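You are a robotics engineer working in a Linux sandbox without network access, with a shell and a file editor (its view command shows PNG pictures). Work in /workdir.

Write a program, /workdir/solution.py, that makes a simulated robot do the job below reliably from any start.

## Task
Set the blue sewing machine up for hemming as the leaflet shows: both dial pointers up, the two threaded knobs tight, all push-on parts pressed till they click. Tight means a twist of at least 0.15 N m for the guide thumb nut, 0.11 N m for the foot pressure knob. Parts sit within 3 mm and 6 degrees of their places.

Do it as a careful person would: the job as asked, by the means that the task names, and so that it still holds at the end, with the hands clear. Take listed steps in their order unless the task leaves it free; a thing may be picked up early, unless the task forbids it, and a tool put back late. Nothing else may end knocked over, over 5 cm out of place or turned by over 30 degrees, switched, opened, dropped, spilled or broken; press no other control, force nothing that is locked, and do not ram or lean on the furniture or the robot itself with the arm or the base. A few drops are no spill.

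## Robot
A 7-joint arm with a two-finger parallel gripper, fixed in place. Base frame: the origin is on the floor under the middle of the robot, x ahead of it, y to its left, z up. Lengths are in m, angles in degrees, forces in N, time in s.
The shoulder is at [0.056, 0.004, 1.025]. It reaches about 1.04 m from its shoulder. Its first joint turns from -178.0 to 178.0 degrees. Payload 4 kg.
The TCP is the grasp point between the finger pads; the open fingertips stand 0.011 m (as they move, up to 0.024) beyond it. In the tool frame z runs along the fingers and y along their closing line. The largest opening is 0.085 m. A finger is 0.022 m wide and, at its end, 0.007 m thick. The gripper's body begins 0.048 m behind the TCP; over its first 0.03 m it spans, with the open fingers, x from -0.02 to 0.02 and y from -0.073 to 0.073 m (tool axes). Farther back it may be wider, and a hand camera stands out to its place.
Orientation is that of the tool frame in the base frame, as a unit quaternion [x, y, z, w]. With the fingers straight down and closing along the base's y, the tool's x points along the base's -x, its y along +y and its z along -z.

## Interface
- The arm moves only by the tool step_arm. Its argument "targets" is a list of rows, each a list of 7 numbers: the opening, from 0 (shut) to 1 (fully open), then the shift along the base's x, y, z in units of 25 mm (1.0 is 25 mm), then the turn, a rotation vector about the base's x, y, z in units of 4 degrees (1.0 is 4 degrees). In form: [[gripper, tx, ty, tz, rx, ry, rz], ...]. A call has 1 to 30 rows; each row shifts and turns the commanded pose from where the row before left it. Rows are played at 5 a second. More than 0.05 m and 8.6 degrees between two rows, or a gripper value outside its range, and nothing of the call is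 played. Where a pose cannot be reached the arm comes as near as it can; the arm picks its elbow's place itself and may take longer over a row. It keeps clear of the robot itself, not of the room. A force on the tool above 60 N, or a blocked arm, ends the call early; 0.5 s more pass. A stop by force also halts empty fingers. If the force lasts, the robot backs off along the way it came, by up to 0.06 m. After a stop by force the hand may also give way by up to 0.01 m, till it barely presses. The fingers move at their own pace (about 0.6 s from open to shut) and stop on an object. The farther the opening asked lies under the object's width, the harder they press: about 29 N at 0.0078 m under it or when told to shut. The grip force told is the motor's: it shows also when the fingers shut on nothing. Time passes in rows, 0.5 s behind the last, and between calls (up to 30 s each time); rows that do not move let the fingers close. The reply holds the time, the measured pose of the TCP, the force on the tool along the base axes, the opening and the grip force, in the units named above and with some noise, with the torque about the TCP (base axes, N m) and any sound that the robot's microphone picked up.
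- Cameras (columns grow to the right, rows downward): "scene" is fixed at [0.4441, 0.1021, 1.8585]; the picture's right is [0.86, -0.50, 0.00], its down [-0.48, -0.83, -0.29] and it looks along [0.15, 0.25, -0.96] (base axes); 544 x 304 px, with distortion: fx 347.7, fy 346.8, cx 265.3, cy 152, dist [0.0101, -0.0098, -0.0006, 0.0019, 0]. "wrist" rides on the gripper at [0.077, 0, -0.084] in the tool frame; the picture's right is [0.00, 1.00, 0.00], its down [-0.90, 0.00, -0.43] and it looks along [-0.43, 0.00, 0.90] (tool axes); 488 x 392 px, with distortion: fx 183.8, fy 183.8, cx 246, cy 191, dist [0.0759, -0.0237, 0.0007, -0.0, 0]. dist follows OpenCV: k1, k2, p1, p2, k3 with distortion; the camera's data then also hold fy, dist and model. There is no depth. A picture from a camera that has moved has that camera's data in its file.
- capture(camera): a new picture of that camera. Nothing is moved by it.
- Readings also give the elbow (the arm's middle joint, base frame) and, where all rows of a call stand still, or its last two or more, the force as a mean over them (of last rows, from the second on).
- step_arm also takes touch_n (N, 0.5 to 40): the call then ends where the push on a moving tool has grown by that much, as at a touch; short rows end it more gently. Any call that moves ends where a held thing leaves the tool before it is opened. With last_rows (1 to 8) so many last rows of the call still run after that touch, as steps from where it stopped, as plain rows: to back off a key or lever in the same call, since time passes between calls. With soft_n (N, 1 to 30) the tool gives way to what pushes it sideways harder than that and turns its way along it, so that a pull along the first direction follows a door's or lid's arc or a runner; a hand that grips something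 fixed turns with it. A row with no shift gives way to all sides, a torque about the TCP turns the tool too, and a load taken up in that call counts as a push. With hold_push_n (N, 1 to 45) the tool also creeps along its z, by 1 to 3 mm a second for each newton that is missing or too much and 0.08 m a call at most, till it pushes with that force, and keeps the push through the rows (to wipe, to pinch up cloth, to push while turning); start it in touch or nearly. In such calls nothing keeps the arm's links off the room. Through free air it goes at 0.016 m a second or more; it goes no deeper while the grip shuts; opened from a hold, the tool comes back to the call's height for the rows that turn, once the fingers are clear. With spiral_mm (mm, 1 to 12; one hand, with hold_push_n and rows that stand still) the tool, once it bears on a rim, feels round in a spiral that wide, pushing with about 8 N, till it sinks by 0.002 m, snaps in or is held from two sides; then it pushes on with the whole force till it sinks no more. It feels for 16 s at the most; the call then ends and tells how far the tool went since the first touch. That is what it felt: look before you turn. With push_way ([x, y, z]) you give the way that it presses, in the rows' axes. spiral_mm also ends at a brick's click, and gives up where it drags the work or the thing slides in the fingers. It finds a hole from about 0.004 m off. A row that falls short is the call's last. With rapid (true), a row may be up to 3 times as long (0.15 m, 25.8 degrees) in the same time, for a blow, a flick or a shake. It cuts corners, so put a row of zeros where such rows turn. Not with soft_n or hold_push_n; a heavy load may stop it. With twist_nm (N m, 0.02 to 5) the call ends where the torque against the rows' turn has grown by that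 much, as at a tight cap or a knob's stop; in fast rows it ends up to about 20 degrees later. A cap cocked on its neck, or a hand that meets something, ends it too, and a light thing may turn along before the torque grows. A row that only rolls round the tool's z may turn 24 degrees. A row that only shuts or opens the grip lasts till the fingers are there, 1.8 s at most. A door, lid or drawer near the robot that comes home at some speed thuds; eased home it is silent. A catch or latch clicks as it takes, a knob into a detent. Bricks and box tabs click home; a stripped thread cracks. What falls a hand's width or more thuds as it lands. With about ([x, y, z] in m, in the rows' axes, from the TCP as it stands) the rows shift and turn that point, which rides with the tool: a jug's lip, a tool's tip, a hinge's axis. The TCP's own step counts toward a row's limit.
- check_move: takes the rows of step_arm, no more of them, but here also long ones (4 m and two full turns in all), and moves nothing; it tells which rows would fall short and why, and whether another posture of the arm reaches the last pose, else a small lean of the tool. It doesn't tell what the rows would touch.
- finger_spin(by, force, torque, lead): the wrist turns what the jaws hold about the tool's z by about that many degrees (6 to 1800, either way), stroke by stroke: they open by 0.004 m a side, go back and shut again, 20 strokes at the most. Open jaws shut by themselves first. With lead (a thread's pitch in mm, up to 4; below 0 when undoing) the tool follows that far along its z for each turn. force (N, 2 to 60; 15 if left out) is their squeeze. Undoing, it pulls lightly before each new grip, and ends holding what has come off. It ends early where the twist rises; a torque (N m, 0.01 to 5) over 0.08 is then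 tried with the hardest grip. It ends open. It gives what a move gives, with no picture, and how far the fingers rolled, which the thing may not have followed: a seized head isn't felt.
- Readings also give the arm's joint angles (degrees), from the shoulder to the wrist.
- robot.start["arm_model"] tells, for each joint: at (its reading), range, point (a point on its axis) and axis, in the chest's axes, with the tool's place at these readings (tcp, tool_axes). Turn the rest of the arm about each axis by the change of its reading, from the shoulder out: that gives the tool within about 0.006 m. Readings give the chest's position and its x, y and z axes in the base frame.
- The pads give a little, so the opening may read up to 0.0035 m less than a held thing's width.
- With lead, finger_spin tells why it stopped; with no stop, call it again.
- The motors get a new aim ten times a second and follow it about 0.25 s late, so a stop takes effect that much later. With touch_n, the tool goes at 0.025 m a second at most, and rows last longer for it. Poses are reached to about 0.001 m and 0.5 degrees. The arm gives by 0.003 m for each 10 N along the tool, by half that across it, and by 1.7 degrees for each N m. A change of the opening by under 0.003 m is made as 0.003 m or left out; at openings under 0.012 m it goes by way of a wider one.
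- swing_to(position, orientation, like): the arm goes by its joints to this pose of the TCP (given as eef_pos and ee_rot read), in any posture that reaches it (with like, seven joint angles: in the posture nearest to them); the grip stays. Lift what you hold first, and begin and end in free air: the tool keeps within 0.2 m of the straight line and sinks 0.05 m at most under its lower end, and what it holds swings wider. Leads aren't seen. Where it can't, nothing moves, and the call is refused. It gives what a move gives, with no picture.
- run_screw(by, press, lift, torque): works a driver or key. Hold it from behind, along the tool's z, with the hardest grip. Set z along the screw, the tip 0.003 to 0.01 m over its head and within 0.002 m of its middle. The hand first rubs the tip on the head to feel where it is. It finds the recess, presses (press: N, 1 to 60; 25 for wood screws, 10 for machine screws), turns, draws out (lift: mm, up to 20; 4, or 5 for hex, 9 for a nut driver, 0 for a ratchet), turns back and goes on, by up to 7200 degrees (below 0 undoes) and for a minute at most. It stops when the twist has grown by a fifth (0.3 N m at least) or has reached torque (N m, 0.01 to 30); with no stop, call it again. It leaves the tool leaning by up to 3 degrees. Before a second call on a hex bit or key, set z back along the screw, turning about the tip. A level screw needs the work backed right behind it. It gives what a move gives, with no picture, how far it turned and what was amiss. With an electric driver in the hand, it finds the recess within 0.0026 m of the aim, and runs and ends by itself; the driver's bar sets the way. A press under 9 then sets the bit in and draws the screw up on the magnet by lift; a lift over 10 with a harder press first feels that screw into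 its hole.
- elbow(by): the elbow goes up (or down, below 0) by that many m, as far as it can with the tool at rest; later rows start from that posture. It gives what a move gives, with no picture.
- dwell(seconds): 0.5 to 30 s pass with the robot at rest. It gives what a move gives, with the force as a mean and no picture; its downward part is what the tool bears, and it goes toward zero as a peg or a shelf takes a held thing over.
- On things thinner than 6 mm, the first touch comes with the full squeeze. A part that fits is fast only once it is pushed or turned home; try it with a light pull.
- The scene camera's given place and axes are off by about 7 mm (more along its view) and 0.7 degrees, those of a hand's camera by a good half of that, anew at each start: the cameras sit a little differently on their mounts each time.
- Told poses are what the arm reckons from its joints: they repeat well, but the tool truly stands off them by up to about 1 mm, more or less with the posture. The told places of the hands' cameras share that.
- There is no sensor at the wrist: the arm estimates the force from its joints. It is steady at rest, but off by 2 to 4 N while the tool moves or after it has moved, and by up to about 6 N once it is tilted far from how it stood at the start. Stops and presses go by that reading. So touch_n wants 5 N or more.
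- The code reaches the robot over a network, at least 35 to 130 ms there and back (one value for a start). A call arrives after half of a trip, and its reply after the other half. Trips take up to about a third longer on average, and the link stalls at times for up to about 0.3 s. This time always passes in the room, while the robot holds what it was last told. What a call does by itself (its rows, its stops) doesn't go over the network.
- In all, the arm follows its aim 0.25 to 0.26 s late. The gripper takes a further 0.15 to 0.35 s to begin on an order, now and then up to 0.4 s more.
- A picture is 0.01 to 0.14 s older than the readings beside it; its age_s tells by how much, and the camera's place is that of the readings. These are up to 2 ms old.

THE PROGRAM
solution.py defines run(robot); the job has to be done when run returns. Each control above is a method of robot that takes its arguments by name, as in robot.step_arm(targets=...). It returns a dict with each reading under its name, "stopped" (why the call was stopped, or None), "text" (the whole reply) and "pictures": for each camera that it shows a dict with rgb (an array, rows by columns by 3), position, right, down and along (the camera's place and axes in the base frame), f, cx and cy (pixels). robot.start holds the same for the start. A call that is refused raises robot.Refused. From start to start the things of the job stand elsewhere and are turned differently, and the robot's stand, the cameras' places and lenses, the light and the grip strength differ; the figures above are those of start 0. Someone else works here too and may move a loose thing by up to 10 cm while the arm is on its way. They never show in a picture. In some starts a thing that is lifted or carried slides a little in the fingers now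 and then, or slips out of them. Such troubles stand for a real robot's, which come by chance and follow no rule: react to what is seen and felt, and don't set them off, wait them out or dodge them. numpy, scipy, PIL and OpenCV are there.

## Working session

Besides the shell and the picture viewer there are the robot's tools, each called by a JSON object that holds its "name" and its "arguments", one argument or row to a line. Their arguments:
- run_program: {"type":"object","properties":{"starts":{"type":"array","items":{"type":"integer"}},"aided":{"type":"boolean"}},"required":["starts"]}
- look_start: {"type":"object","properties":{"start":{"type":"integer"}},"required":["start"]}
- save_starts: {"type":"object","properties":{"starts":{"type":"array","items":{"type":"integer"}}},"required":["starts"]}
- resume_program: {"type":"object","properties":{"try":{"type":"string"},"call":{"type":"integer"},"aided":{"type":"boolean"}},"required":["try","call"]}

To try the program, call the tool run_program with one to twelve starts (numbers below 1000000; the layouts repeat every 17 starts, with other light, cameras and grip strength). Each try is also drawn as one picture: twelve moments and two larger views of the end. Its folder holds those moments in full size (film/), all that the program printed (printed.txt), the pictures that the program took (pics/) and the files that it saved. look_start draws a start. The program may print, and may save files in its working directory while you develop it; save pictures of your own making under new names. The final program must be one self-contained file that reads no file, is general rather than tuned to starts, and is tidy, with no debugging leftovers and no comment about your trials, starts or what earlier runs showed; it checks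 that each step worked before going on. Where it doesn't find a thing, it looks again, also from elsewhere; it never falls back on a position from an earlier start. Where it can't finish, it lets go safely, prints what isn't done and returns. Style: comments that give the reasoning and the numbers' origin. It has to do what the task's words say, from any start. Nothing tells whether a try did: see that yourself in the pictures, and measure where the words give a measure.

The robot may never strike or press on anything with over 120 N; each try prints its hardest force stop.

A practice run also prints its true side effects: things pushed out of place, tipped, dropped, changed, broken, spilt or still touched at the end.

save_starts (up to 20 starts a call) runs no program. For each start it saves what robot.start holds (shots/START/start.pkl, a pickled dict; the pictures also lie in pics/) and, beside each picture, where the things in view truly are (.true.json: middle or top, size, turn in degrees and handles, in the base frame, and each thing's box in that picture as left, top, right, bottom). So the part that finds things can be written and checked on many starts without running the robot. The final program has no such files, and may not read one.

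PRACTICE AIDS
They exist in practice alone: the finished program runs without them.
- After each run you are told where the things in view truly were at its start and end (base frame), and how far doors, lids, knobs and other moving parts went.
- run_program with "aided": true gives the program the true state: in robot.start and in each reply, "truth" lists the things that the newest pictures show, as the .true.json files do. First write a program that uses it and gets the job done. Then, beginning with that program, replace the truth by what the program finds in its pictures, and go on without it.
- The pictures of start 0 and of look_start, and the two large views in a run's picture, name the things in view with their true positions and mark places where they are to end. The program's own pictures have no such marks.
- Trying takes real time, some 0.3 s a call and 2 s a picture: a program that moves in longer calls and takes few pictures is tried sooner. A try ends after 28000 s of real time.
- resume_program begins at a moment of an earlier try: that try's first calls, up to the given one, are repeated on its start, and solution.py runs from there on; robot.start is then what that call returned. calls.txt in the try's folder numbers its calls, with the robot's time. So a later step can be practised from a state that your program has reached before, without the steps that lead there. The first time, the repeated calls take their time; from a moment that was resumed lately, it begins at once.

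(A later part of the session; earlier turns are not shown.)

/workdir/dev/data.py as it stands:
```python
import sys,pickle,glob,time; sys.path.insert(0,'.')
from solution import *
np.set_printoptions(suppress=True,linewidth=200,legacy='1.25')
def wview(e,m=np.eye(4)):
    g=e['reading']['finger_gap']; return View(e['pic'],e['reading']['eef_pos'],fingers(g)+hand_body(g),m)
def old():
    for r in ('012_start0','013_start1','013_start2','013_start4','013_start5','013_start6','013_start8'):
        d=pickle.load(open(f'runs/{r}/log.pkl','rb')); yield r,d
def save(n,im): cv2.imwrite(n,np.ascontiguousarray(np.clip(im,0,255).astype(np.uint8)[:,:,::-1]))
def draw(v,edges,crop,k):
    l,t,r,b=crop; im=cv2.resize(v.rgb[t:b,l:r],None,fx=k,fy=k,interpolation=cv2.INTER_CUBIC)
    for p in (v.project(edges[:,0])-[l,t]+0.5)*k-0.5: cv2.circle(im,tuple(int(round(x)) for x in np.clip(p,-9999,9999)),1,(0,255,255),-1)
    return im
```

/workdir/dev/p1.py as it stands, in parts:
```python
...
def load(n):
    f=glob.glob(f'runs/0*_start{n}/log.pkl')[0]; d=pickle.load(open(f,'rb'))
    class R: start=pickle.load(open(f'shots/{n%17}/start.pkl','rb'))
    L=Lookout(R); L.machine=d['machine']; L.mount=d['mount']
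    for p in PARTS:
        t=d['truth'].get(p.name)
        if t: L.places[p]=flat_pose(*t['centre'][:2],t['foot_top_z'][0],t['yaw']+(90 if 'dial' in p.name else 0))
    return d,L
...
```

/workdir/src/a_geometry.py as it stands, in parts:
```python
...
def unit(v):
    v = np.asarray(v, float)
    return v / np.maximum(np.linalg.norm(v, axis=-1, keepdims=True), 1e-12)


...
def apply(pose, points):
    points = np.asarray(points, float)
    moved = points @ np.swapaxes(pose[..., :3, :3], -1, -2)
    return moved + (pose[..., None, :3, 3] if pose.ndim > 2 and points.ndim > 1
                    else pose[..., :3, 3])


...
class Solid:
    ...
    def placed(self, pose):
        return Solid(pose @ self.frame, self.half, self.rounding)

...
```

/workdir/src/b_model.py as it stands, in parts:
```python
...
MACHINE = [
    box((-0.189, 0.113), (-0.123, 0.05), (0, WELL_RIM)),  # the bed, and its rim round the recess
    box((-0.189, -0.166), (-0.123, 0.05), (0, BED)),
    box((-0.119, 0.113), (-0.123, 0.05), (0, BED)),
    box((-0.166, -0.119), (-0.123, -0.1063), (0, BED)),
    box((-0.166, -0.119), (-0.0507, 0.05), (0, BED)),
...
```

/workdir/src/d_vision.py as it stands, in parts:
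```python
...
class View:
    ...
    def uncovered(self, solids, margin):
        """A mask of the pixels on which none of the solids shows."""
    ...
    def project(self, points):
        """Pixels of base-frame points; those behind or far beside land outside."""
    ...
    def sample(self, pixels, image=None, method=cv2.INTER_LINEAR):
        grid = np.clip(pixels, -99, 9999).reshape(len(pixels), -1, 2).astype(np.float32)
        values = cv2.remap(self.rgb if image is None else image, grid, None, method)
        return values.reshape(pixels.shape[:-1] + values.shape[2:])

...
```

View /workdir/v/a.png

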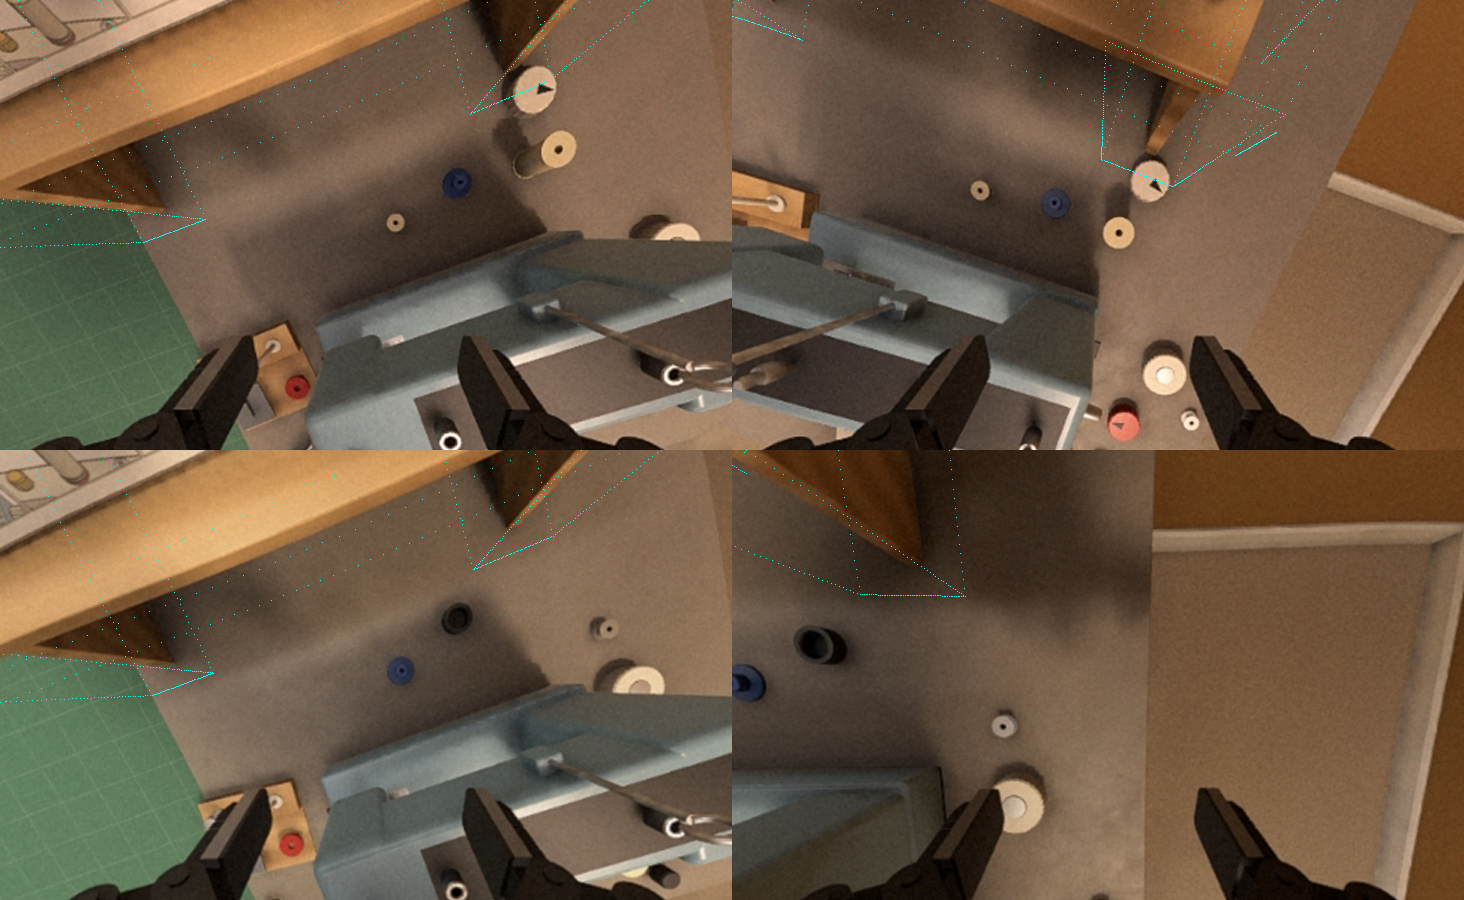

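```bash
cd /workdir && cat > dev/m5.py <<'E'
from p1 import *
def sweep(V,M,mk,A,B,so):
    out=np.zeros((len(B),len(A))); cnt=np.zeros_like(out)
    for v in V:
        L=np.log(cv2.GaussianBlur(v.rgb,(0,0),0.7)+12); gx,gy=cv2.Sobel(L,-1,1,0,scale=1/8),cv2.Sobel(L,-1,0,1,scale=1/8); mask=v.free*v.uncovered(so,1)
        P=apply(M,mk(*np.meshgrid(A,B))); px=v.project(P); t=unit(px[:,:,-1]-px[:,:,0]); n=t[...,::-1]*[1,-1]
        sh=px.shape; q=px.reshape(sh[0],-1,2); ok=(v.sample(q,mask)>0.99).reshape(sh[:-1])
        g=(v.sample(q,gx).reshape(*sh[:-1],3)*n[:,:,None,:1]+v.sample(q,gy).reshape(*sh[:-1],3)*n[:,:,None,1:])
        g=np.linalg.norm((g*ok[...,None]).sum(2),axis=-1)/np.maximum(ok.sum(2),1); w=ok.sum(2)>4
        out+=w*np.sqrt(np.minimum(g,0.12)); cnt+=w
    return out/np.maximum(cnt,2)
def peaks(S,A,B,k=4):
    r,c=np.nonzero(S==cv2.dilate(S,np.ones((7,7)))); o=np.argsort(-S[r,c])[:k]
    return [(round(A[c[i]]*1e3),round(B[r[i]]*1e3),round(S[r[i],c[i]],2)) for i in o]
if __name__=='__main__':
  ims=[]
  for n in (17,18,20,22,26,31,32,27):
    d,L=load(n); V=[wview(e,d['mount']) for e in d['log'] if e['tag']=='s']; so=[s.placed(L.machine) for s in MACHINE]
    A,B=np.arange(0.17,0.30,0.001),np.arange(0.14,0.26,0.001); xs=np.linspace(-0.25,0.05,30)
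    S=sweep(V,L.machine,lambda a,b:np.stack(np.broadcast_arrays(xs,a[...,None],b[...,None]),-1),A,B,so); print(n,'shelf',peaks(S,A,B))
    ims.append(cv2.resize(S[::-1]/S.max(),None,fx=2,fy=2)**2*255)
    zs=np.linspace(0.02,0.15,20); B=np.arange(0.19,0.27,0.001)
    for A in (np.arange(-0.36,-0.26,0.001),np.arange(0.05,0.15,0.001)):
        S=sweep(V,L.machine,lambda a,b:np.stack(np.broadcast_arrays(a[...,None],b[...,None],zs),-1),A,B,so); print('    leg',peaks(S,A,B,3),end='')
    print()
  cv2.imwrite('v/a.png',np.vstack([np.hstack(ims[:4]),np.hstack(ims[4:])]))
E
python3 dev/m5.py
```

```text
17 shelf [(232, 145, 0.35), (235, 140, 0.35), (236, 140, 0.35), (231, 147, 0.35)]
    leg [(-305, 225, 0.35), (-304, 225, 0.35), (-304, 224, 0.35)]    leg [(102, 226, 0.34), (107, 232, 0.3), (117, 226, 0.3)]
18 shelf [(267, 152, 0.35), (234, 140, 0.35), (265, 152, 0.35), (272, 140, 0.35)]
    leg [(-306, 225, 0.35), (-306, 226, 0.35), (-321, 226, 0.35)]    leg [(104, 224, 0.35), (103, 224, 0.35), (101, 226, 0.35)]
20 shelf [(235, 143, 0.35), (236, 140, 0.35), (237, 140, 0.35), (234, 143, 0.35)]
    leg [(-306, 225, 0.35), (-305, 225, 0.35), (-305, 223, 0.35)]    leg [(102, 227, 0.33), (116, 226, 0.32), (110, 233, 0.28)]
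22 shelf [(236, 142, 0.35), (235, 142, 0.35), (228, 142, 0.35), (228, 140, 0.35)]
    leg [(-306, 224, 0.35), (-305, 224, 0.35), (-307, 228, 0.35)]    leg [(101, 226, 0.35), (102, 226, 0.35), (103, 225, 0.35)]
26 shelf [(218, 159, 0.35), (217, 160, 0.35), (218, 158, 0.35), (219, 157, 0.35)]
    leg [(-307, 227, 0.35), (-322, 225, 0.34), (-325, 233, 0.32)]    leg [(102, 225, 0.34), (117, 225, 0.32), (105, 233, 0.28)]
31 shelf [(224, 145, 0.35), (225, 145, 0.35), (233, 145, 0.35), (224, 146, 0.35)]
    leg [(-306, 226, 0.35), (-321, 226, 0.35), (-305, 225, 0.35)]    leg [(102, 226, 0.35), (101, 226, 0.35), (103, 224, 0.35)]
32 shelf [(224, 146, 0.35), (225, 146, 0.35), (232, 146, 0.35), (233, 146, 0.35)]
    leg [(-321, 226, 0.35), (-307, 226, 0.35), (-306, 226, 0.35)]    leg [(103, 225, 0.35), (102, 226, 0.35), (101, 226, 0.35)]
27 shelf [(221, 153, 0.35), (217, 159, 0.35), (222, 152, 0.35), (218, 157, 0.35)]
    leg [(-321, 226, 0.35), (-305, 225, 0.35), (-306, 225, 0.35)]    leg [(102, 225, 0.33), (117, 225, 0.33), (104, 235, 0.3)][ WARN:0@20.652] global loadsave.cpp:1063 imwrite_ Unsupported depth image for selected encoder is fallbacked to CV_8U.
```

View /workdir/v/a.png

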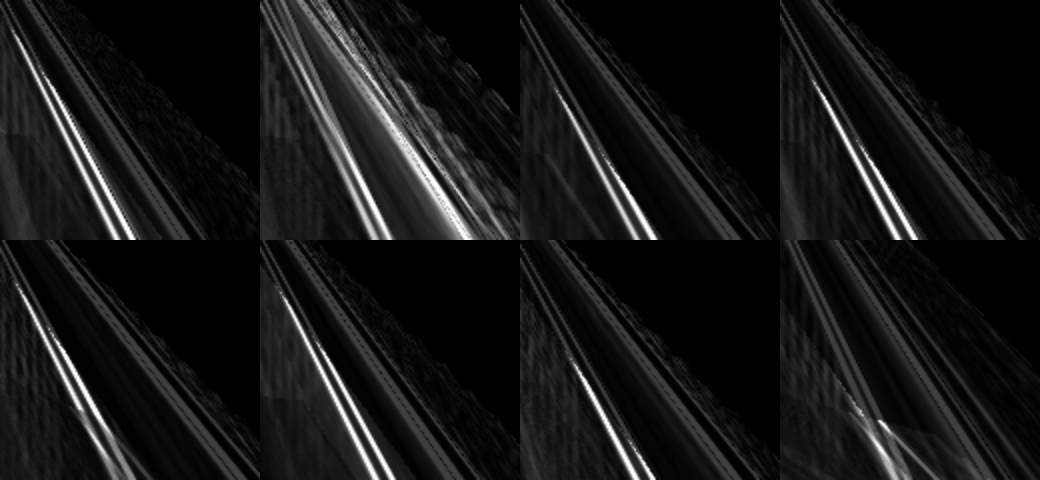

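```bash
cd /workdir && wc -l src/*.py dev/*.py && cat dev/build.sh
```

```text
   262 src/a_geometry.py
    43 src/b_model.py
   221 src/c_motion.py
   176 src/d_vision.py
   157 src/e_parts.py
    70 src/f_sight.py
   139 src/f_tfinder.py
    52 src/g_plan.py
    93 src/h_lookout.py
    41 dev/ba.py
    43 dev/base.py
    13 dev/c1.py
     9 dev/c2.py
    21 dev/coarse.py
    21 dev/col.py
    13 dev/data.py
     6 dev/dry.py
    12 dev/dry2.py
    28 dev/e1.py
    15 dev/e2.py
    72 dev/edge.py
    25 dev/f1.py
     5 dev/f1r.py
    12 dev/f2.py
    19 dev/f3.py
     4 dev/f3r.py
    12 dev/h1.py
    46 dev/kin.py
    31 dev/m2.py
    16 dev/m3.py
    17 dev/m4.py
    26 dev/m5.py
    25 dev/meas.py
    19 dev/p1.py
    14 dev/p2.py
    17 dev/p3.py
     6 dev/sc.py
    17 dev/sheet.py
    49 dev/survey0.py
    38 dev/survey1.py
    20 dev/t1.py
     9 dev/t2.py
     9 dev/t3.py
    13 dev/t4.py
    15 dev/t5.py
    10 dev/t6.py
    13 dev/t7.py
    15 dev/t8.py
    17 dev/t9.py
    24 dev/vis.py
    73 dev/x0.py
  2123 total
#!/bin/bash
# build.sh [dev tail]: concatenates src/*.py (+ a dev tail) into solution.py
cd /workdir; cat src/*.py > solution.py
if [ -n "$1" ]; then
python3 - >> solution.py <<'PY'
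import numpy as np,pickle
print('\nPOSES=',np.load('dev/poses.npy')[:,1:].round(4).tolist())
print('EEF=',[pickle.load(open(f'shots/{i}/start.pkl','rb'))['eef_pos'] for i in range(17)])
s=pickle.load(open('shots/1/start.pkl','rb')); print('MODEL=',{k:s[k] for k in ('arm_model','chest position')})
PY
cat "$@" >> solution.py; fi
```

```bash
cd /workdir && cat src/a_geometry.py src/b_model.py src/c_motion.py
```

```text
"""Set the blue sewing machine up for hemming, in the order of its leaflet.

The machine is found in the scene picture and measured with the wrist camera,
whose seat on the hand is calibrated on the way. Each part is then looked at
from close by, gripped, measured again in the fingers, fitted and checked.

Lengths are in m and angles in degrees; poses are 4 x 4 matrices in the base
frame. The sizes of the machine, the parts and the hand were measured in
calibrated pictures.
"""
import time
from dataclasses import dataclass, replace

import cv2
import numpy as np
from scipy.optimize import linear_sum_assignment
from scipy.sparse.csgraph import dijkstra
from scipy.spatial.transform import Rotation

X, Y, Z = np.eye(3)
TABLE = 0.74  # height of the table top, level with the foot of the arm


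class Trouble(Exception):
    """A step did not work; it may be tried again."""


# ----------------------------------------------------------------- geometry

def unit(v):
    v = np.asarray(v, float)
    return v / np.maximum(np.linalg.norm(v, axis=-1, keepdims=True), 1e-12)


def shift(offset):
    offset = np.asarray(offset, float)
    pose = np.tile(np.eye(4), offset.shape[:-1] + (1, 1))
    pose[..., :3, 3] = offset
    return pose


def turn(axis, degrees):
    """Rotation about an axis; an array of angles gives an array of poses."""
    angle = np.radians(degrees)[..., None, None]
    skew = np.zeros((4, 4))
    skew[:3, :3] = np.cross(np.eye(3), unit(axis))
    return np.eye(4) + np.sin(angle) * skew + (1 - np.cos(angle)) * (skew @ skew)


def nudge(change):
    """The pose for a shift and a rotation vector (radians), six numbers."""
    pose = shift(change[:3])
    pose[:3, :3] = Rotation.from_rotvec(change[3:6]).as_matrix()
    return pose


def apply(pose, points):
    points = np.asarray(points, float)
    moved = points @ np.swapaxes(pose[..., :3, :3], -1, -2)
    return moved + (pose[..., None, :3, 3] if pose.ndim > 2 and points.ndim > 1
                    else pose[..., :3, 3])


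def inverse(pose):
    return np.linalg.inv(pose)


def flat_pose(x, y, z, yaw=0.0):
    return shift([x, y, z]) @ turn(Z, yaw)


def heading(vector):
    return np.degrees(np.arctan2(vector[..., 1], vector[..., 0]))


def wrap(degrees):
    return (degrees + 180) % 360 - 180


def angle_between(a, b):
    return np.degrees(np.arccos(np.clip(np.sum(unit(a) * unit(b), -1), -1, 1)))


def pointing_down(azimuth, lean):
    """The hand pointing down with its camera towards `azimuth`. It leans about
    the closing line, its back towards the camera's side if `lean` is above 0."""
    return turn(Z, azimuth) @ turn(Y, lean) @ turn(X, 180.0)


@dataclass
class Solid:
    """An upright box; `rounding` of its upright edges makes it a cylinder."""
    frame: np.ndarray
    half: np.ndarray
    rounding: float = 0.0

    def distance(self, points):
        beyond = np.abs((points - self.frame[:3, 3]) @ self.frame[:3, :3]) - self.half
        x, y, z = beyond[..., 0] + self.rounding, beyond[..., 1] + self.rounding, beyond[..., 2]
        side = (np.hypot(np.maximum(x, 0), np.maximum(y, 0))
                + np.minimum(np.maximum(x, y), 0) - self.rounding)
        return (np.hypot(np.maximum(side, 0), np.maximum(z, 0))
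                + np.minimum(np.maximum(side, z), 0))

    def placed(self, pose):
        return Solid(pose @ self.frame, self.half, self.rounding)

    def points(self, step=0.012):
        """A grid of points that fills the solid out to its surface."""
        ticks = [np.linspace(-h, h, int(np.ceil(2 * h / step)) + 1) for h in self.half]
        grid = np.stack(np.meshgrid(*ticks), -1).reshape(-1, 3)
        if self.rounding:
            radius = np.maximum(np.hypot(grid[:, 0], grid[:, 1]), self.rounding)
            grid[:, :2] *= (self.rounding / radius)[:, None]
        return apply(self.frame, grid)


def box(x, y, z):
    """A box from its (low, high) limits along each axis."""
    limits = np.sort(np.array([x, y, z], float))
    return Solid(shift(limits.mean(1)), (limits[:, 1] - limits[:, 0]) / 2)


def cylinder(radius, z, x=0.0, y=0.0):
    return Solid(shift([x, y, np.mean(z)]), np.array([radius, radius, (z[1] - z[0]) / 2]), radius)


def distance_to(solids, points):
    """Signed distance of each point from the nearest solid, up to 0.1 m."""
    nearest = np.full(points.shape[:-1], 0.1)
    cloud = points.reshape(-1, 3)
    middle = (cloud.max(0) + cloud.min(0)) / 2
    spread = np.linalg.norm(cloud.max(0) - middle)
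    for solid in solids:
        if solid.distance(middle) < spread + 0.1:
            nearest = np.minimum(nearest, solid.distance(points))
    return nearest


# ------------------------------------------------------------- hand and arm

OPEN = 0.085
FINGER_HALF = 0.011
CAMERA = shift([0.077, 0, -0.084]) @ turn(Y, -25.5) @ turn(Z, 90.0)


def fingertip(gap):
    """How far the fingertips stand beyond the TCP. They ride on 57 mm links,
    which gives the stated 11 mm when open and 24 mm when shut."""
    swing = np.arcsin(gap / 2 / 0.0571 - 0.096)
    return 0.011 + 0.0571 * (np.cos(swing) - 0.7627)


def fingers(gap):
    tip, inner = fingertip(gap), gap / 2
    return [box(x, (side * inner, side * (inner + thick)), z)
            for side in (-1, 1)
            for x, thick, z in (((-FINGER_HALF, FINGER_HALF), 0.007, (tip - 0.01, tip)),
                                ((-FINGER_HALF, FINGER_HALF), 0.012, (tip - 0.042, tip - 0.01)))]


def hand_body(gap):
    """The finger links, the gripper's body and the camera with its bracket."""
    tip, inner = fingertip(gap), gap / 2
    elbow = 0.061 + 0.012 * gap / OPEN
    knuckle = inner + 0.028
    links = [box((-0.018, 0.018), (side * min(inner, 0.02 if k else 1), side * out), z)
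             for side in (-1, 1)
             for k, (out, z) in enumerate((
                 (knuckle, (tip - 0.058, tip - 0.042)),
                 ((knuckle + elbow) / 2 + 0.004, (tip - 0.076, tip - 0.058)),
                 (elbow, (tip - 0.102, tip - 0.076))))]
    return links + [box((-0.02, 0.02), (-0.025, 0.025), (-0.1, -0.048)),
                    cylinder(0.038, (-0.17, -0.098)),
                    box((-0.056, -0.036), (-0.014, 0.014), (-0.12, -0.083)),
                    box((0.05, 0.097), (-0.014, 0.014), (-0.118, -0.083)),
                    box((0.036, 0.077), (-0.046, 0.046), (-0.172, -0.135))]


def cloud(solids, step=0.012):
    return np.vstack([solid.points(step) for solid in solids])


class Kinematics:
    """The arm from robot.start["arm_model"]: shoulder and wrist are nearly ball joints."""

    SWIVELS = np.arange(-60.0, 61.0, 10.0)

    def __init__(self, start):
        model, chest = start["arm_model"], np.array(start["chest position"])
        self.at, self.range = np.array(model["at"]), np.array(model["range"])
        self.points, self.axes = np.array(model["point"]) + chest, unit(model["axis"])
        self.tool = shift(np.array(model["tcp"]) + chest)
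        self.tool[:3, :3] = Rotation.from_matrix(np.array(model["tool_axes"]).T).as_matrix()
        self.shoulder = np.array([*self.points[0, :2], self.points[1, 2]])
        chain = [self.points[1], self.points[3], self.points[5], self.tool[:3, 3]]
        self.upper, self.fore, self.hand = np.linalg.norm(np.diff(chain, axis=0), axis=1)

    def forward(self, q):
        """Tool poses, joint points and joint axes for postures (n x 7)."""
        pose = np.tile(np.eye(4), (len(q), 1, 1))
        points, axes = [], []
        for joint, (point, axis) in enumerate(zip(self.points, self.axes)):
            points.append(apply(pose, point))
            axes.append(pose[:, :3, :3] @ axis)
            pose = pose @ shift(point) @ turn(axis, q[:, joint] - self.at[joint]) @ shift(-point)
        return pose @ self.tool, np.stack(points, 1), np.stack(axes, 1)

    def refine(self, q, targets, rounds=8):
        """Postures near q that come as close to the target poses as the joints allow."""
        for _ in range(rounds):
            tool, points, axes = self.forward(q)
            spin = Rotation.from_matrix(targets[:, :3, :3] @ np.swapaxes(tool[:, :3, :3], 1, 2))
            error = np.hstack([targets[:, :3, 3] - tool[:, :3, 3], 0.3 * spin.as_rotvec()])
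            rates = np.concatenate([np.cross(axes, tool[:, None, :3, 3] - points), 0.3 * axes], 2)
            normal = np.swapaxes(rates, 1, 2) @ rates + 2e-4 * np.eye(6)
            change = np.degrees(rates @ np.linalg.solve(normal, error[..., None]))[..., 0]
            change /= np.maximum(1, np.abs(change).max(1, keepdims=True) / 15)
            q = np.clip(q + change, self.range[:, 0] + 2, self.range[:, 1] - 2)
        return q

    def postures(self, targets):
        """Elbow-up postures for poses (n x 4 x 4) with their costs, in closed form:
        one for each swivel of the elbow and each side to which the wrist can bend."""
        span = targets[:, :3, 3] - self.hand * targets[:, :3, 2] - self.shoulder
        reach, along = np.linalg.norm(span, axis=1)[:, None], unit(span)
        bend = (reach ** 2 - self.upper ** 2 - self.fore ** 2) / (2 * self.upper * self.fore)
        rise = (reach ** 2 + self.upper ** 2 - self.fore ** 2) / (2 * self.upper * reach)
        rise = np.arccos(np.clip(rise, -1, 1))[..., None]
        side = unit(np.cross(Z, along))
        swivel = np.radians(self.SWIVELS)[None, :, None]
        out = np.cos(swivel) * np.cross(along, side)[:, None] + np.sin(swivel) * side[:, None]
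        upper = np.cos(rise) * along[:, None] + np.sin(rise) * out
        q1, q2 = heading(upper), angle_between(upper, Z)
        frame = turn(Z, q1) @ turn(Y, q2)
        q3 = -heading(np.einsum("nsi,nsij->nsj", span[:, None] - self.upper * upper,
                                frame[..., :3, :3]))
        q4 = np.degrees(np.arccos(np.clip(bend, -1, 1))) + 0 * q3
        frame = frame @ turn(Z, -q3) @ turn(Y, q4)
        wrist = np.swapaxes(frame[..., :3, :3], -1, -2) @ (targets @ turn(Z, 180.0))[:, None, :3, :3]
        q5, q6 = -heading(wrist[..., :, 2]), angle_between(wrist[..., :, 2], Z)
        q7 = wrap(heading(wrist[..., 2, :]) + 180)
        q = np.concatenate([np.stack([q1, q2, q3, q4, q5, q6, q7], -1),
                            np.stack([q1, q2, q3, q4, wrap(q5 + 180), -q6, wrap(q7 + 180)], -1)], 1)
        # Near the stretched elbow and the straight wrist small moves need big joint turns.
        margin = np.minimum(q - self.range[:, 0], self.range[:, 1] - q)
        margin[..., 3] = np.minimum(margin[..., 3], q[..., 3] - 12)
        margin[..., 5] = np.minimum(margin[..., 5], np.abs(q[..., 5]) - 5)
        cost = ((np.maximum(0, 1 - margin / 20) ** 2).sum(-1) * 2
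                + (np.tile(self.SWIVELS, 2) / 50) ** 2 + (q[..., 5] < 0))
        # The scene camera's pole stands behind the shoulder.
        usable = (margin.min(-1) > 4) & (np.abs(q[..., 0]) < 125) & (np.abs(q[..., 2]) < 100)
        return q, np.where(usable, cost, np.inf)

    def link_clearance(self, solids, q):
        """Room between the solids and the arm's links, which taper at the wrist."""
        points = self.forward(q)[1]
        share = np.linspace(0, 1, 7)[None, :, None]
        spine = np.concatenate([points[:, a, None] * (1 - share) + points[:, b, None] * share
                                for a, b in ((2, 3), (3, 5), (5, 6))], 1)
        radius = np.r_[np.full(14, 0.058), 0.058, 0.052, 0.046, np.full(4, 0.04)]
        return (distance_to(solids, spine) - radius).min(1)


# -------------------------------------------------------------- the machine
# Its frame: on the table under the middle of the black patch on top,
# x towards the handwheel, y towards the leaflet.

BED, TOP = 0.055, 0.205
FRONT, RIGHT = -0.0432, 0.108  # the faces of the column
WELL, WELL_RIM = (-0.1425, -0.0785), 0.051
STUD, GUIDE_PIN = (-0.0705, -0.081), (-0.0435, -0.081)
KNOB_STUD = (-0.1425, -0.0027)
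COVER_HOLES = (-0.092, -0.045, 0.023, 0.088)
DIAL_X, UPPER_SHAFT, LOWER_SHAFT = 0.0755, 0.1655, 0.098

MACHINE = [
    box((-0.189, 0.113), (-0.123, 0.05), (0, WELL_RIM)),  # the bed, and its rim round the recess
    box((-0.189, -0.166), (-0.123, 0.05), (0, BED)),
    box((-0.119, 0.113), (-0.123, 0.05), (0, BED)),
    box((-0.166, -0.119), (-0.123, -0.1063), (0, BED)),
    box((-0.166, -0.119), (-0.0507, 0.05), (0, BED)),
    box((-0.21, 0.134), (-0.05, -0.025), (0, 0.008)),  # the lugs that bolt it down
    box((-0.169, -0.113), (FRONT, 0.034), (0.085, TOP)),  # head
    box((-0.153, -0.132), (-0.034, 0.005), (BED, 0.085)),  # presser foot
    box((-0.113, 0.042), (-0.034, 0.034), (0.135, TOP)),  # arm
    box((0.042, RIGHT), (FRONT, 0.037), (BED, TOP)),  # column
]
FITTINGS = [
    box((-0.021, -0.003), (0.034, 0.048), (0.15, 0.274)),  # thread hook
    box((RIGHT, 0.131), (-0.009, 0.001), (UPPER_SHAFT - 0.005, UPPER_SHAFT + 0.005)),
    cylinder(0.004, (BED, 0.071), *STUD),
    cylinder(0.004, (TOP, 0.216), *KNOB_STUD),
    *(cylinder(0.006, (TOP, top), x) for x, top in zip(COVER_HOLES, (0.217, 0.225, 0.217, 0.231))),
    *(box((DIAL_X - 0.004, DIAL_X + 0.004), (-0.058, FRONT), (z - 0.004, z + 0.004))
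      for z in (UPPER_SHAFT, LOWER_SHAFT)),
]
# The leaflet's stand and the wall, with the play in where they stand.
FURNITURE = [
    box((-0.35, 0.15), (0.192, 0.6), (0.16, 0.2)),
    box((-0.35, -0.27), (0.2, 0.6), (0, 0.2)),
    box((0.06, 0.15), (0.2, 0.6), (0, 0.2)),
    *(box((-0.33, 0.13), (0.215 + 0.04 * k, 0.6), (0.2, 0.26 + 0.06 * k)) for k in range(5)),
    box((-1.0, 1.0), (0.42, 0.8), (0, 1.2)),
]


# ------------------------------------------------------------------- motion

ROOMY = 0.022  # swing_to strays from the joints' straight line, so it needs this much room


def high_posture(bearing, roll):
    """The hand high over the table's near edge, where it can swing and turn freely."""
    return np.array([bearing, 12, 0, 72, 0, 85, roll])


class Motion:
    """Moves the arm among known solids and keeps its latest readings."""

    def __init__(self, robot):
        self.robot = robot
        self.reading = robot.start
        self.arm = Kinematics(robot.start)
        self.opening = OPEN  # the opening that is asked for
        self.load = []  # solids of the held part, in the tool frame
        self.heard = ""

    @property
    def tool(self):
        pose = shift(self.reading["eef_pos"])
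        pose[:3, :3] = Rotation.from_quat(self.reading["ee_rot"]).as_matrix()
        return pose

    @property
    def joints(self):
        return np.array(self.reading["joint angles"])

    @property
    def gap(self):
        return self.reading["finger_gap"]

    @property
    def force(self):
        return np.array(self.reading["wrist_force"])

    def call(self, control, **arguments):
        self.reading = getattr(self.robot, control)(**arguments)
        self.heard += self.reading["text"]
        return self.reading["stopped"]

    def play(self, rows, **options):
        """Play rows of (shift in m, rotation vector in degrees); tells why they stopped."""
        targets = [[self.opening / OPEN, *map(float, row[:3] / 0.025), *map(float, row[3:] / 4)]
                   for row in rows]
        for first in range(0, len(targets), 30):
            stopped = self.call("step_arm", targets=targets[first:first + 30], **options)
            if stopped:
                return stopped
        return None

    def rest(self, rows=1, **options):
        return self.play(np.zeros((rows, 6)), **options)

    def grip(self, opening):
        self.opening = float(np.clip(opening, 0, OPEN))
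        self.rest()

    def follow(self, poses, **options):
        """Go through the poses, one a row."""
        poses = np.array([self.tool, *poses])
        spins = Rotation.from_matrix(poses[1:, :3, :3] @ np.swapaxes(poses[:-1, :3, :3], 1, 2))
        rows = np.hstack([np.diff(poses[:, :3, 3], axis=0), spins.as_rotvec(degrees=True)])
        return self.play(rows, **options)

    def straight(self, target, stride=0.02, **options):
        """Go to a pose in a straight line, `stride` m a row."""
        tool = self.tool
        spin = Rotation.from_matrix(target[:3, :3] @ tool[:3, :3].T).as_rotvec(degrees=True)
        way = np.r_[target[:3, 3] - tool[:3, 3], spin]
        count = int(max(np.linalg.norm(way[:3]) / stride, np.linalg.norm(spin) / 8)) + 1
        return self.play(np.tile(way / count, (count, 1)), **options)

    def reach(self, target, stride=0.02, within=0.0004):
        """A straight move through free air that has to arrive."""
        for _ in range(2):
            if self.miss(target) > within and self.straight(target, stride):
                raise Trouble("the hand met something on its way")
        if self.miss(target) > within + 0.003:
            raise Trouble("the hand fell short of its pose")

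    def miss(self, target):
        """How far the tool is from a pose; a turn counts by its arc at 0.06 m."""
        error = inverse(target) @ self.tool
        return max(np.linalg.norm(error[:3, 3]), 0.06 * Rotation.from_matrix(error[:3, :3]).magnitude())

    def clearance(self, solids, q, points):
        tools = self.arm.forward(q)[0]
        return np.minimum(distance_to(solids, apply(tools, points)).min(1),
                          self.arm.link_clearance(solids, q))

    def rate(self, solids, ways):
        """The best posture and its cost for each way (n x k poses, joined by straight moves)."""
        q, cost = self.arm.postures(ways.reshape(-1, 4, 4))
        q, cost = q.reshape(*ways.shape[:2], -1, 7), cost.reshape(*ways.shape[:2], -1).max(1)
        cost[np.ptp(q, axis=1).max(-1) > 100] = np.inf  # a joint would pass through its end
        for _ in range(4):
            best = cost.argmin(1)
            chosen = q[np.arange(len(q)), :, best]
            room = self.arm.link_clearance(solids, chosen.reshape(-1, 7)).reshape(len(q), -1).min(1)
            costs = np.where(room > 0.006, cost.min(1), np.inf)
            cost[room <= 0.006, best[room <= 0.006]] = np.inf
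        return chosen[:, 0], costs

    def route(self, solids, begin, goal, points):
        """Legs (posture, posture, roomy) that lead from one posture to another by joint moves
        on which the tool's points stay clear. Narrow places are left in short straight steps."""
        nodes, steps = [begin, goal], set()
        tools = self.arm.forward(np.array(nodes))[0]
        for end, tool in enumerate(tools):
            # Up, back along the hand, or, where the arm is stretched, by raising the shoulder.
            for way, count in ((Z, 7), (unit(Z - 2 * tool[:3, 2]), 4), (None, 7)):
                last = end
                for step in range(1, count + 1):
                    if way is None:
                        nodes.append(np.clip(nodes[last] + [0, -4, 0, 1, 0, 2, 0], *self.arm.range.T))
                    else:
                        raised = shift(0.05 * step * way) @ tool
                        nodes.append(self.arm.refine(nodes[last][None], raised[None])[0])
                        if nodes[-1][3] < 12:
                            nodes.pop()
                            break
                    steps |= {(last, len(nodes) - 1), (len(nodes) - 1, last)}
                    last = len(nodes) - 1
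        nodes = np.vstack(nodes + [high_posture(heading(tool[:3, 3] - self.arm.shoulder), end[6])
                                   for tool in tools for end in nodes[:2]])
        length = np.linalg.norm((nodes[:, None] - nodes) * [1, 1, 1, 1, 0.6, 0.6, 0.4], axis=2) + 15
        room = self.clearance(solids, nodes, points)
        price = length + 150 * (np.minimum.outer(room, room) < ROOMY)
        # A quick look a third of the way from either end rules most legs out.
        thirds = ((2 * nodes[:, None] + nodes) / 3).reshape(-1, 7)
        blocked = self.clearance(solids, thirds, points[::len(points) // 25]).reshape(price.shape) < 0.01
        price[blocked | blocked.T] = np.inf
        for leg in steps:
            price[leg] = length[leg] - 10
        roomy = {}
        while True:
            total, before = dijkstra(price, indices=0, return_predecessors=True)
            if not np.isfinite(total[1]):
                raise Trouble("no free way for the arm")
            path = [1]
            while path[0]:
                path.insert(0, before[path[0]])
            legs = list(zip(path, path[1:]))
            unchecked = [leg for leg in legs if leg not in roomy]
            if not unchecked:
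                return [(nodes[a], nodes[b], roomy[a, b]) for a, b in legs]
            a, b = unchecked[0]
            q = np.linspace(nodes[a], nodes[b], int(length[a, b] / 2.5) + 3)
            rooms = self.clearance(solids, q[::3], points[::5])
            if rooms.min() > 0.01 or (a, b) in steps:
                rooms = self.clearance(solids, q, points)
            roomy[a, b] = rooms.min() >= ROOMY and (a, b) not in steps
            if (a, b) in steps:
                needed = min(0.002, room[a] - 0.002 if a < 2 else 1, room[b] - 0.002 if b < 2 else 1)
            else:
                needed = 0.01
                price[a, b] = length[a, b] + (0 if roomy[a, b] else 150)
            if rooms.min() < needed:
                price[a, b] = price[b, a] = np.inf

    def can_travel(self, solids, begin, goal, points):
        try:
            return bool(self.route(solids, begin, goal, points))
        except Trouble:
            return False

    def travel(self, solids, target, posture):
        """Go to a pose in the given posture."""
        goal = self.arm.refine(posture[None], target[None])[0]
        points = cloud(fingers(self.gap) + hand_body(self.gap) + self.load, 0.014)
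        pending = []
        for a, b, roomy in self.route(solids, self.joints, goal, points):
            for begin, end in self.swings(a, b):
                if roomy:
                    self.glide(pending)
                    pending = []
                if not (roomy and self.swing(end)):
                    pending.append((begin, end))
        self.glide(pending)
        self.reach(target)

    def swings(self, a, b):
        """Split a joint move until each piece is within what swing_to accepts."""
        share = np.linspace(0, 1, 9)[:, None]
        track = self.arm.forward(a + share * (b - a))[0][:, :3, 3]
        bulge = np.linalg.norm(track - track[0] - share * (track[-1] - track[0]), axis=1).max()
        if bulge < 0.12 and track[:, 2].min() > track[[0, -1], 2].min() - 0.03:
            return [(a, b)]
        return self.swings(a, (a + b) / 2) + self.swings((a + b) / 2, b)

    def swing(self, q):
        """Go to a posture by the joints; False if the robot's own planner declines."""
        pose = self.arm.forward(q[None])[0][0]
        try:
            stopped = self.call("swing_to", position=pose[:3, 3].tolist(), like=q.tolist(),
                                orientation=Rotation.from_matrix(pose[:3, :3]).as_quat().tolist())
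        except self.robot.Refused:
            return False
        if stopped:
            raise Trouble("the arm met something on its way")
        return True

    def glide(self, moves):
        """Lead the tool, row by row, along the way that these joint moves would take it."""
        poses = []
        for a, b in moves:
            fine = self.arm.forward(np.linspace(a, b, 21))[0]
            steps = np.linalg.norm(np.diff(fine[:, :3, 3], axis=0), axis=1) / 0.026
            spins = Rotation.from_matrix(fine[1:, :3, :3] @ np.swapaxes(fine[:-1, :3, :3], 1, 2))
            count = int(20 * max(steps.max(), np.degrees(spins.magnitude().max()) / 7)) + 1
            if not poses:
                self.reach(fine[0], within=0.004)
            poses.extend(self.arm.forward(np.linspace(a, b, count + 1)[1:])[0])
        if poses and self.follow(poses):
            raise Trouble("the hand met something on its way")
```

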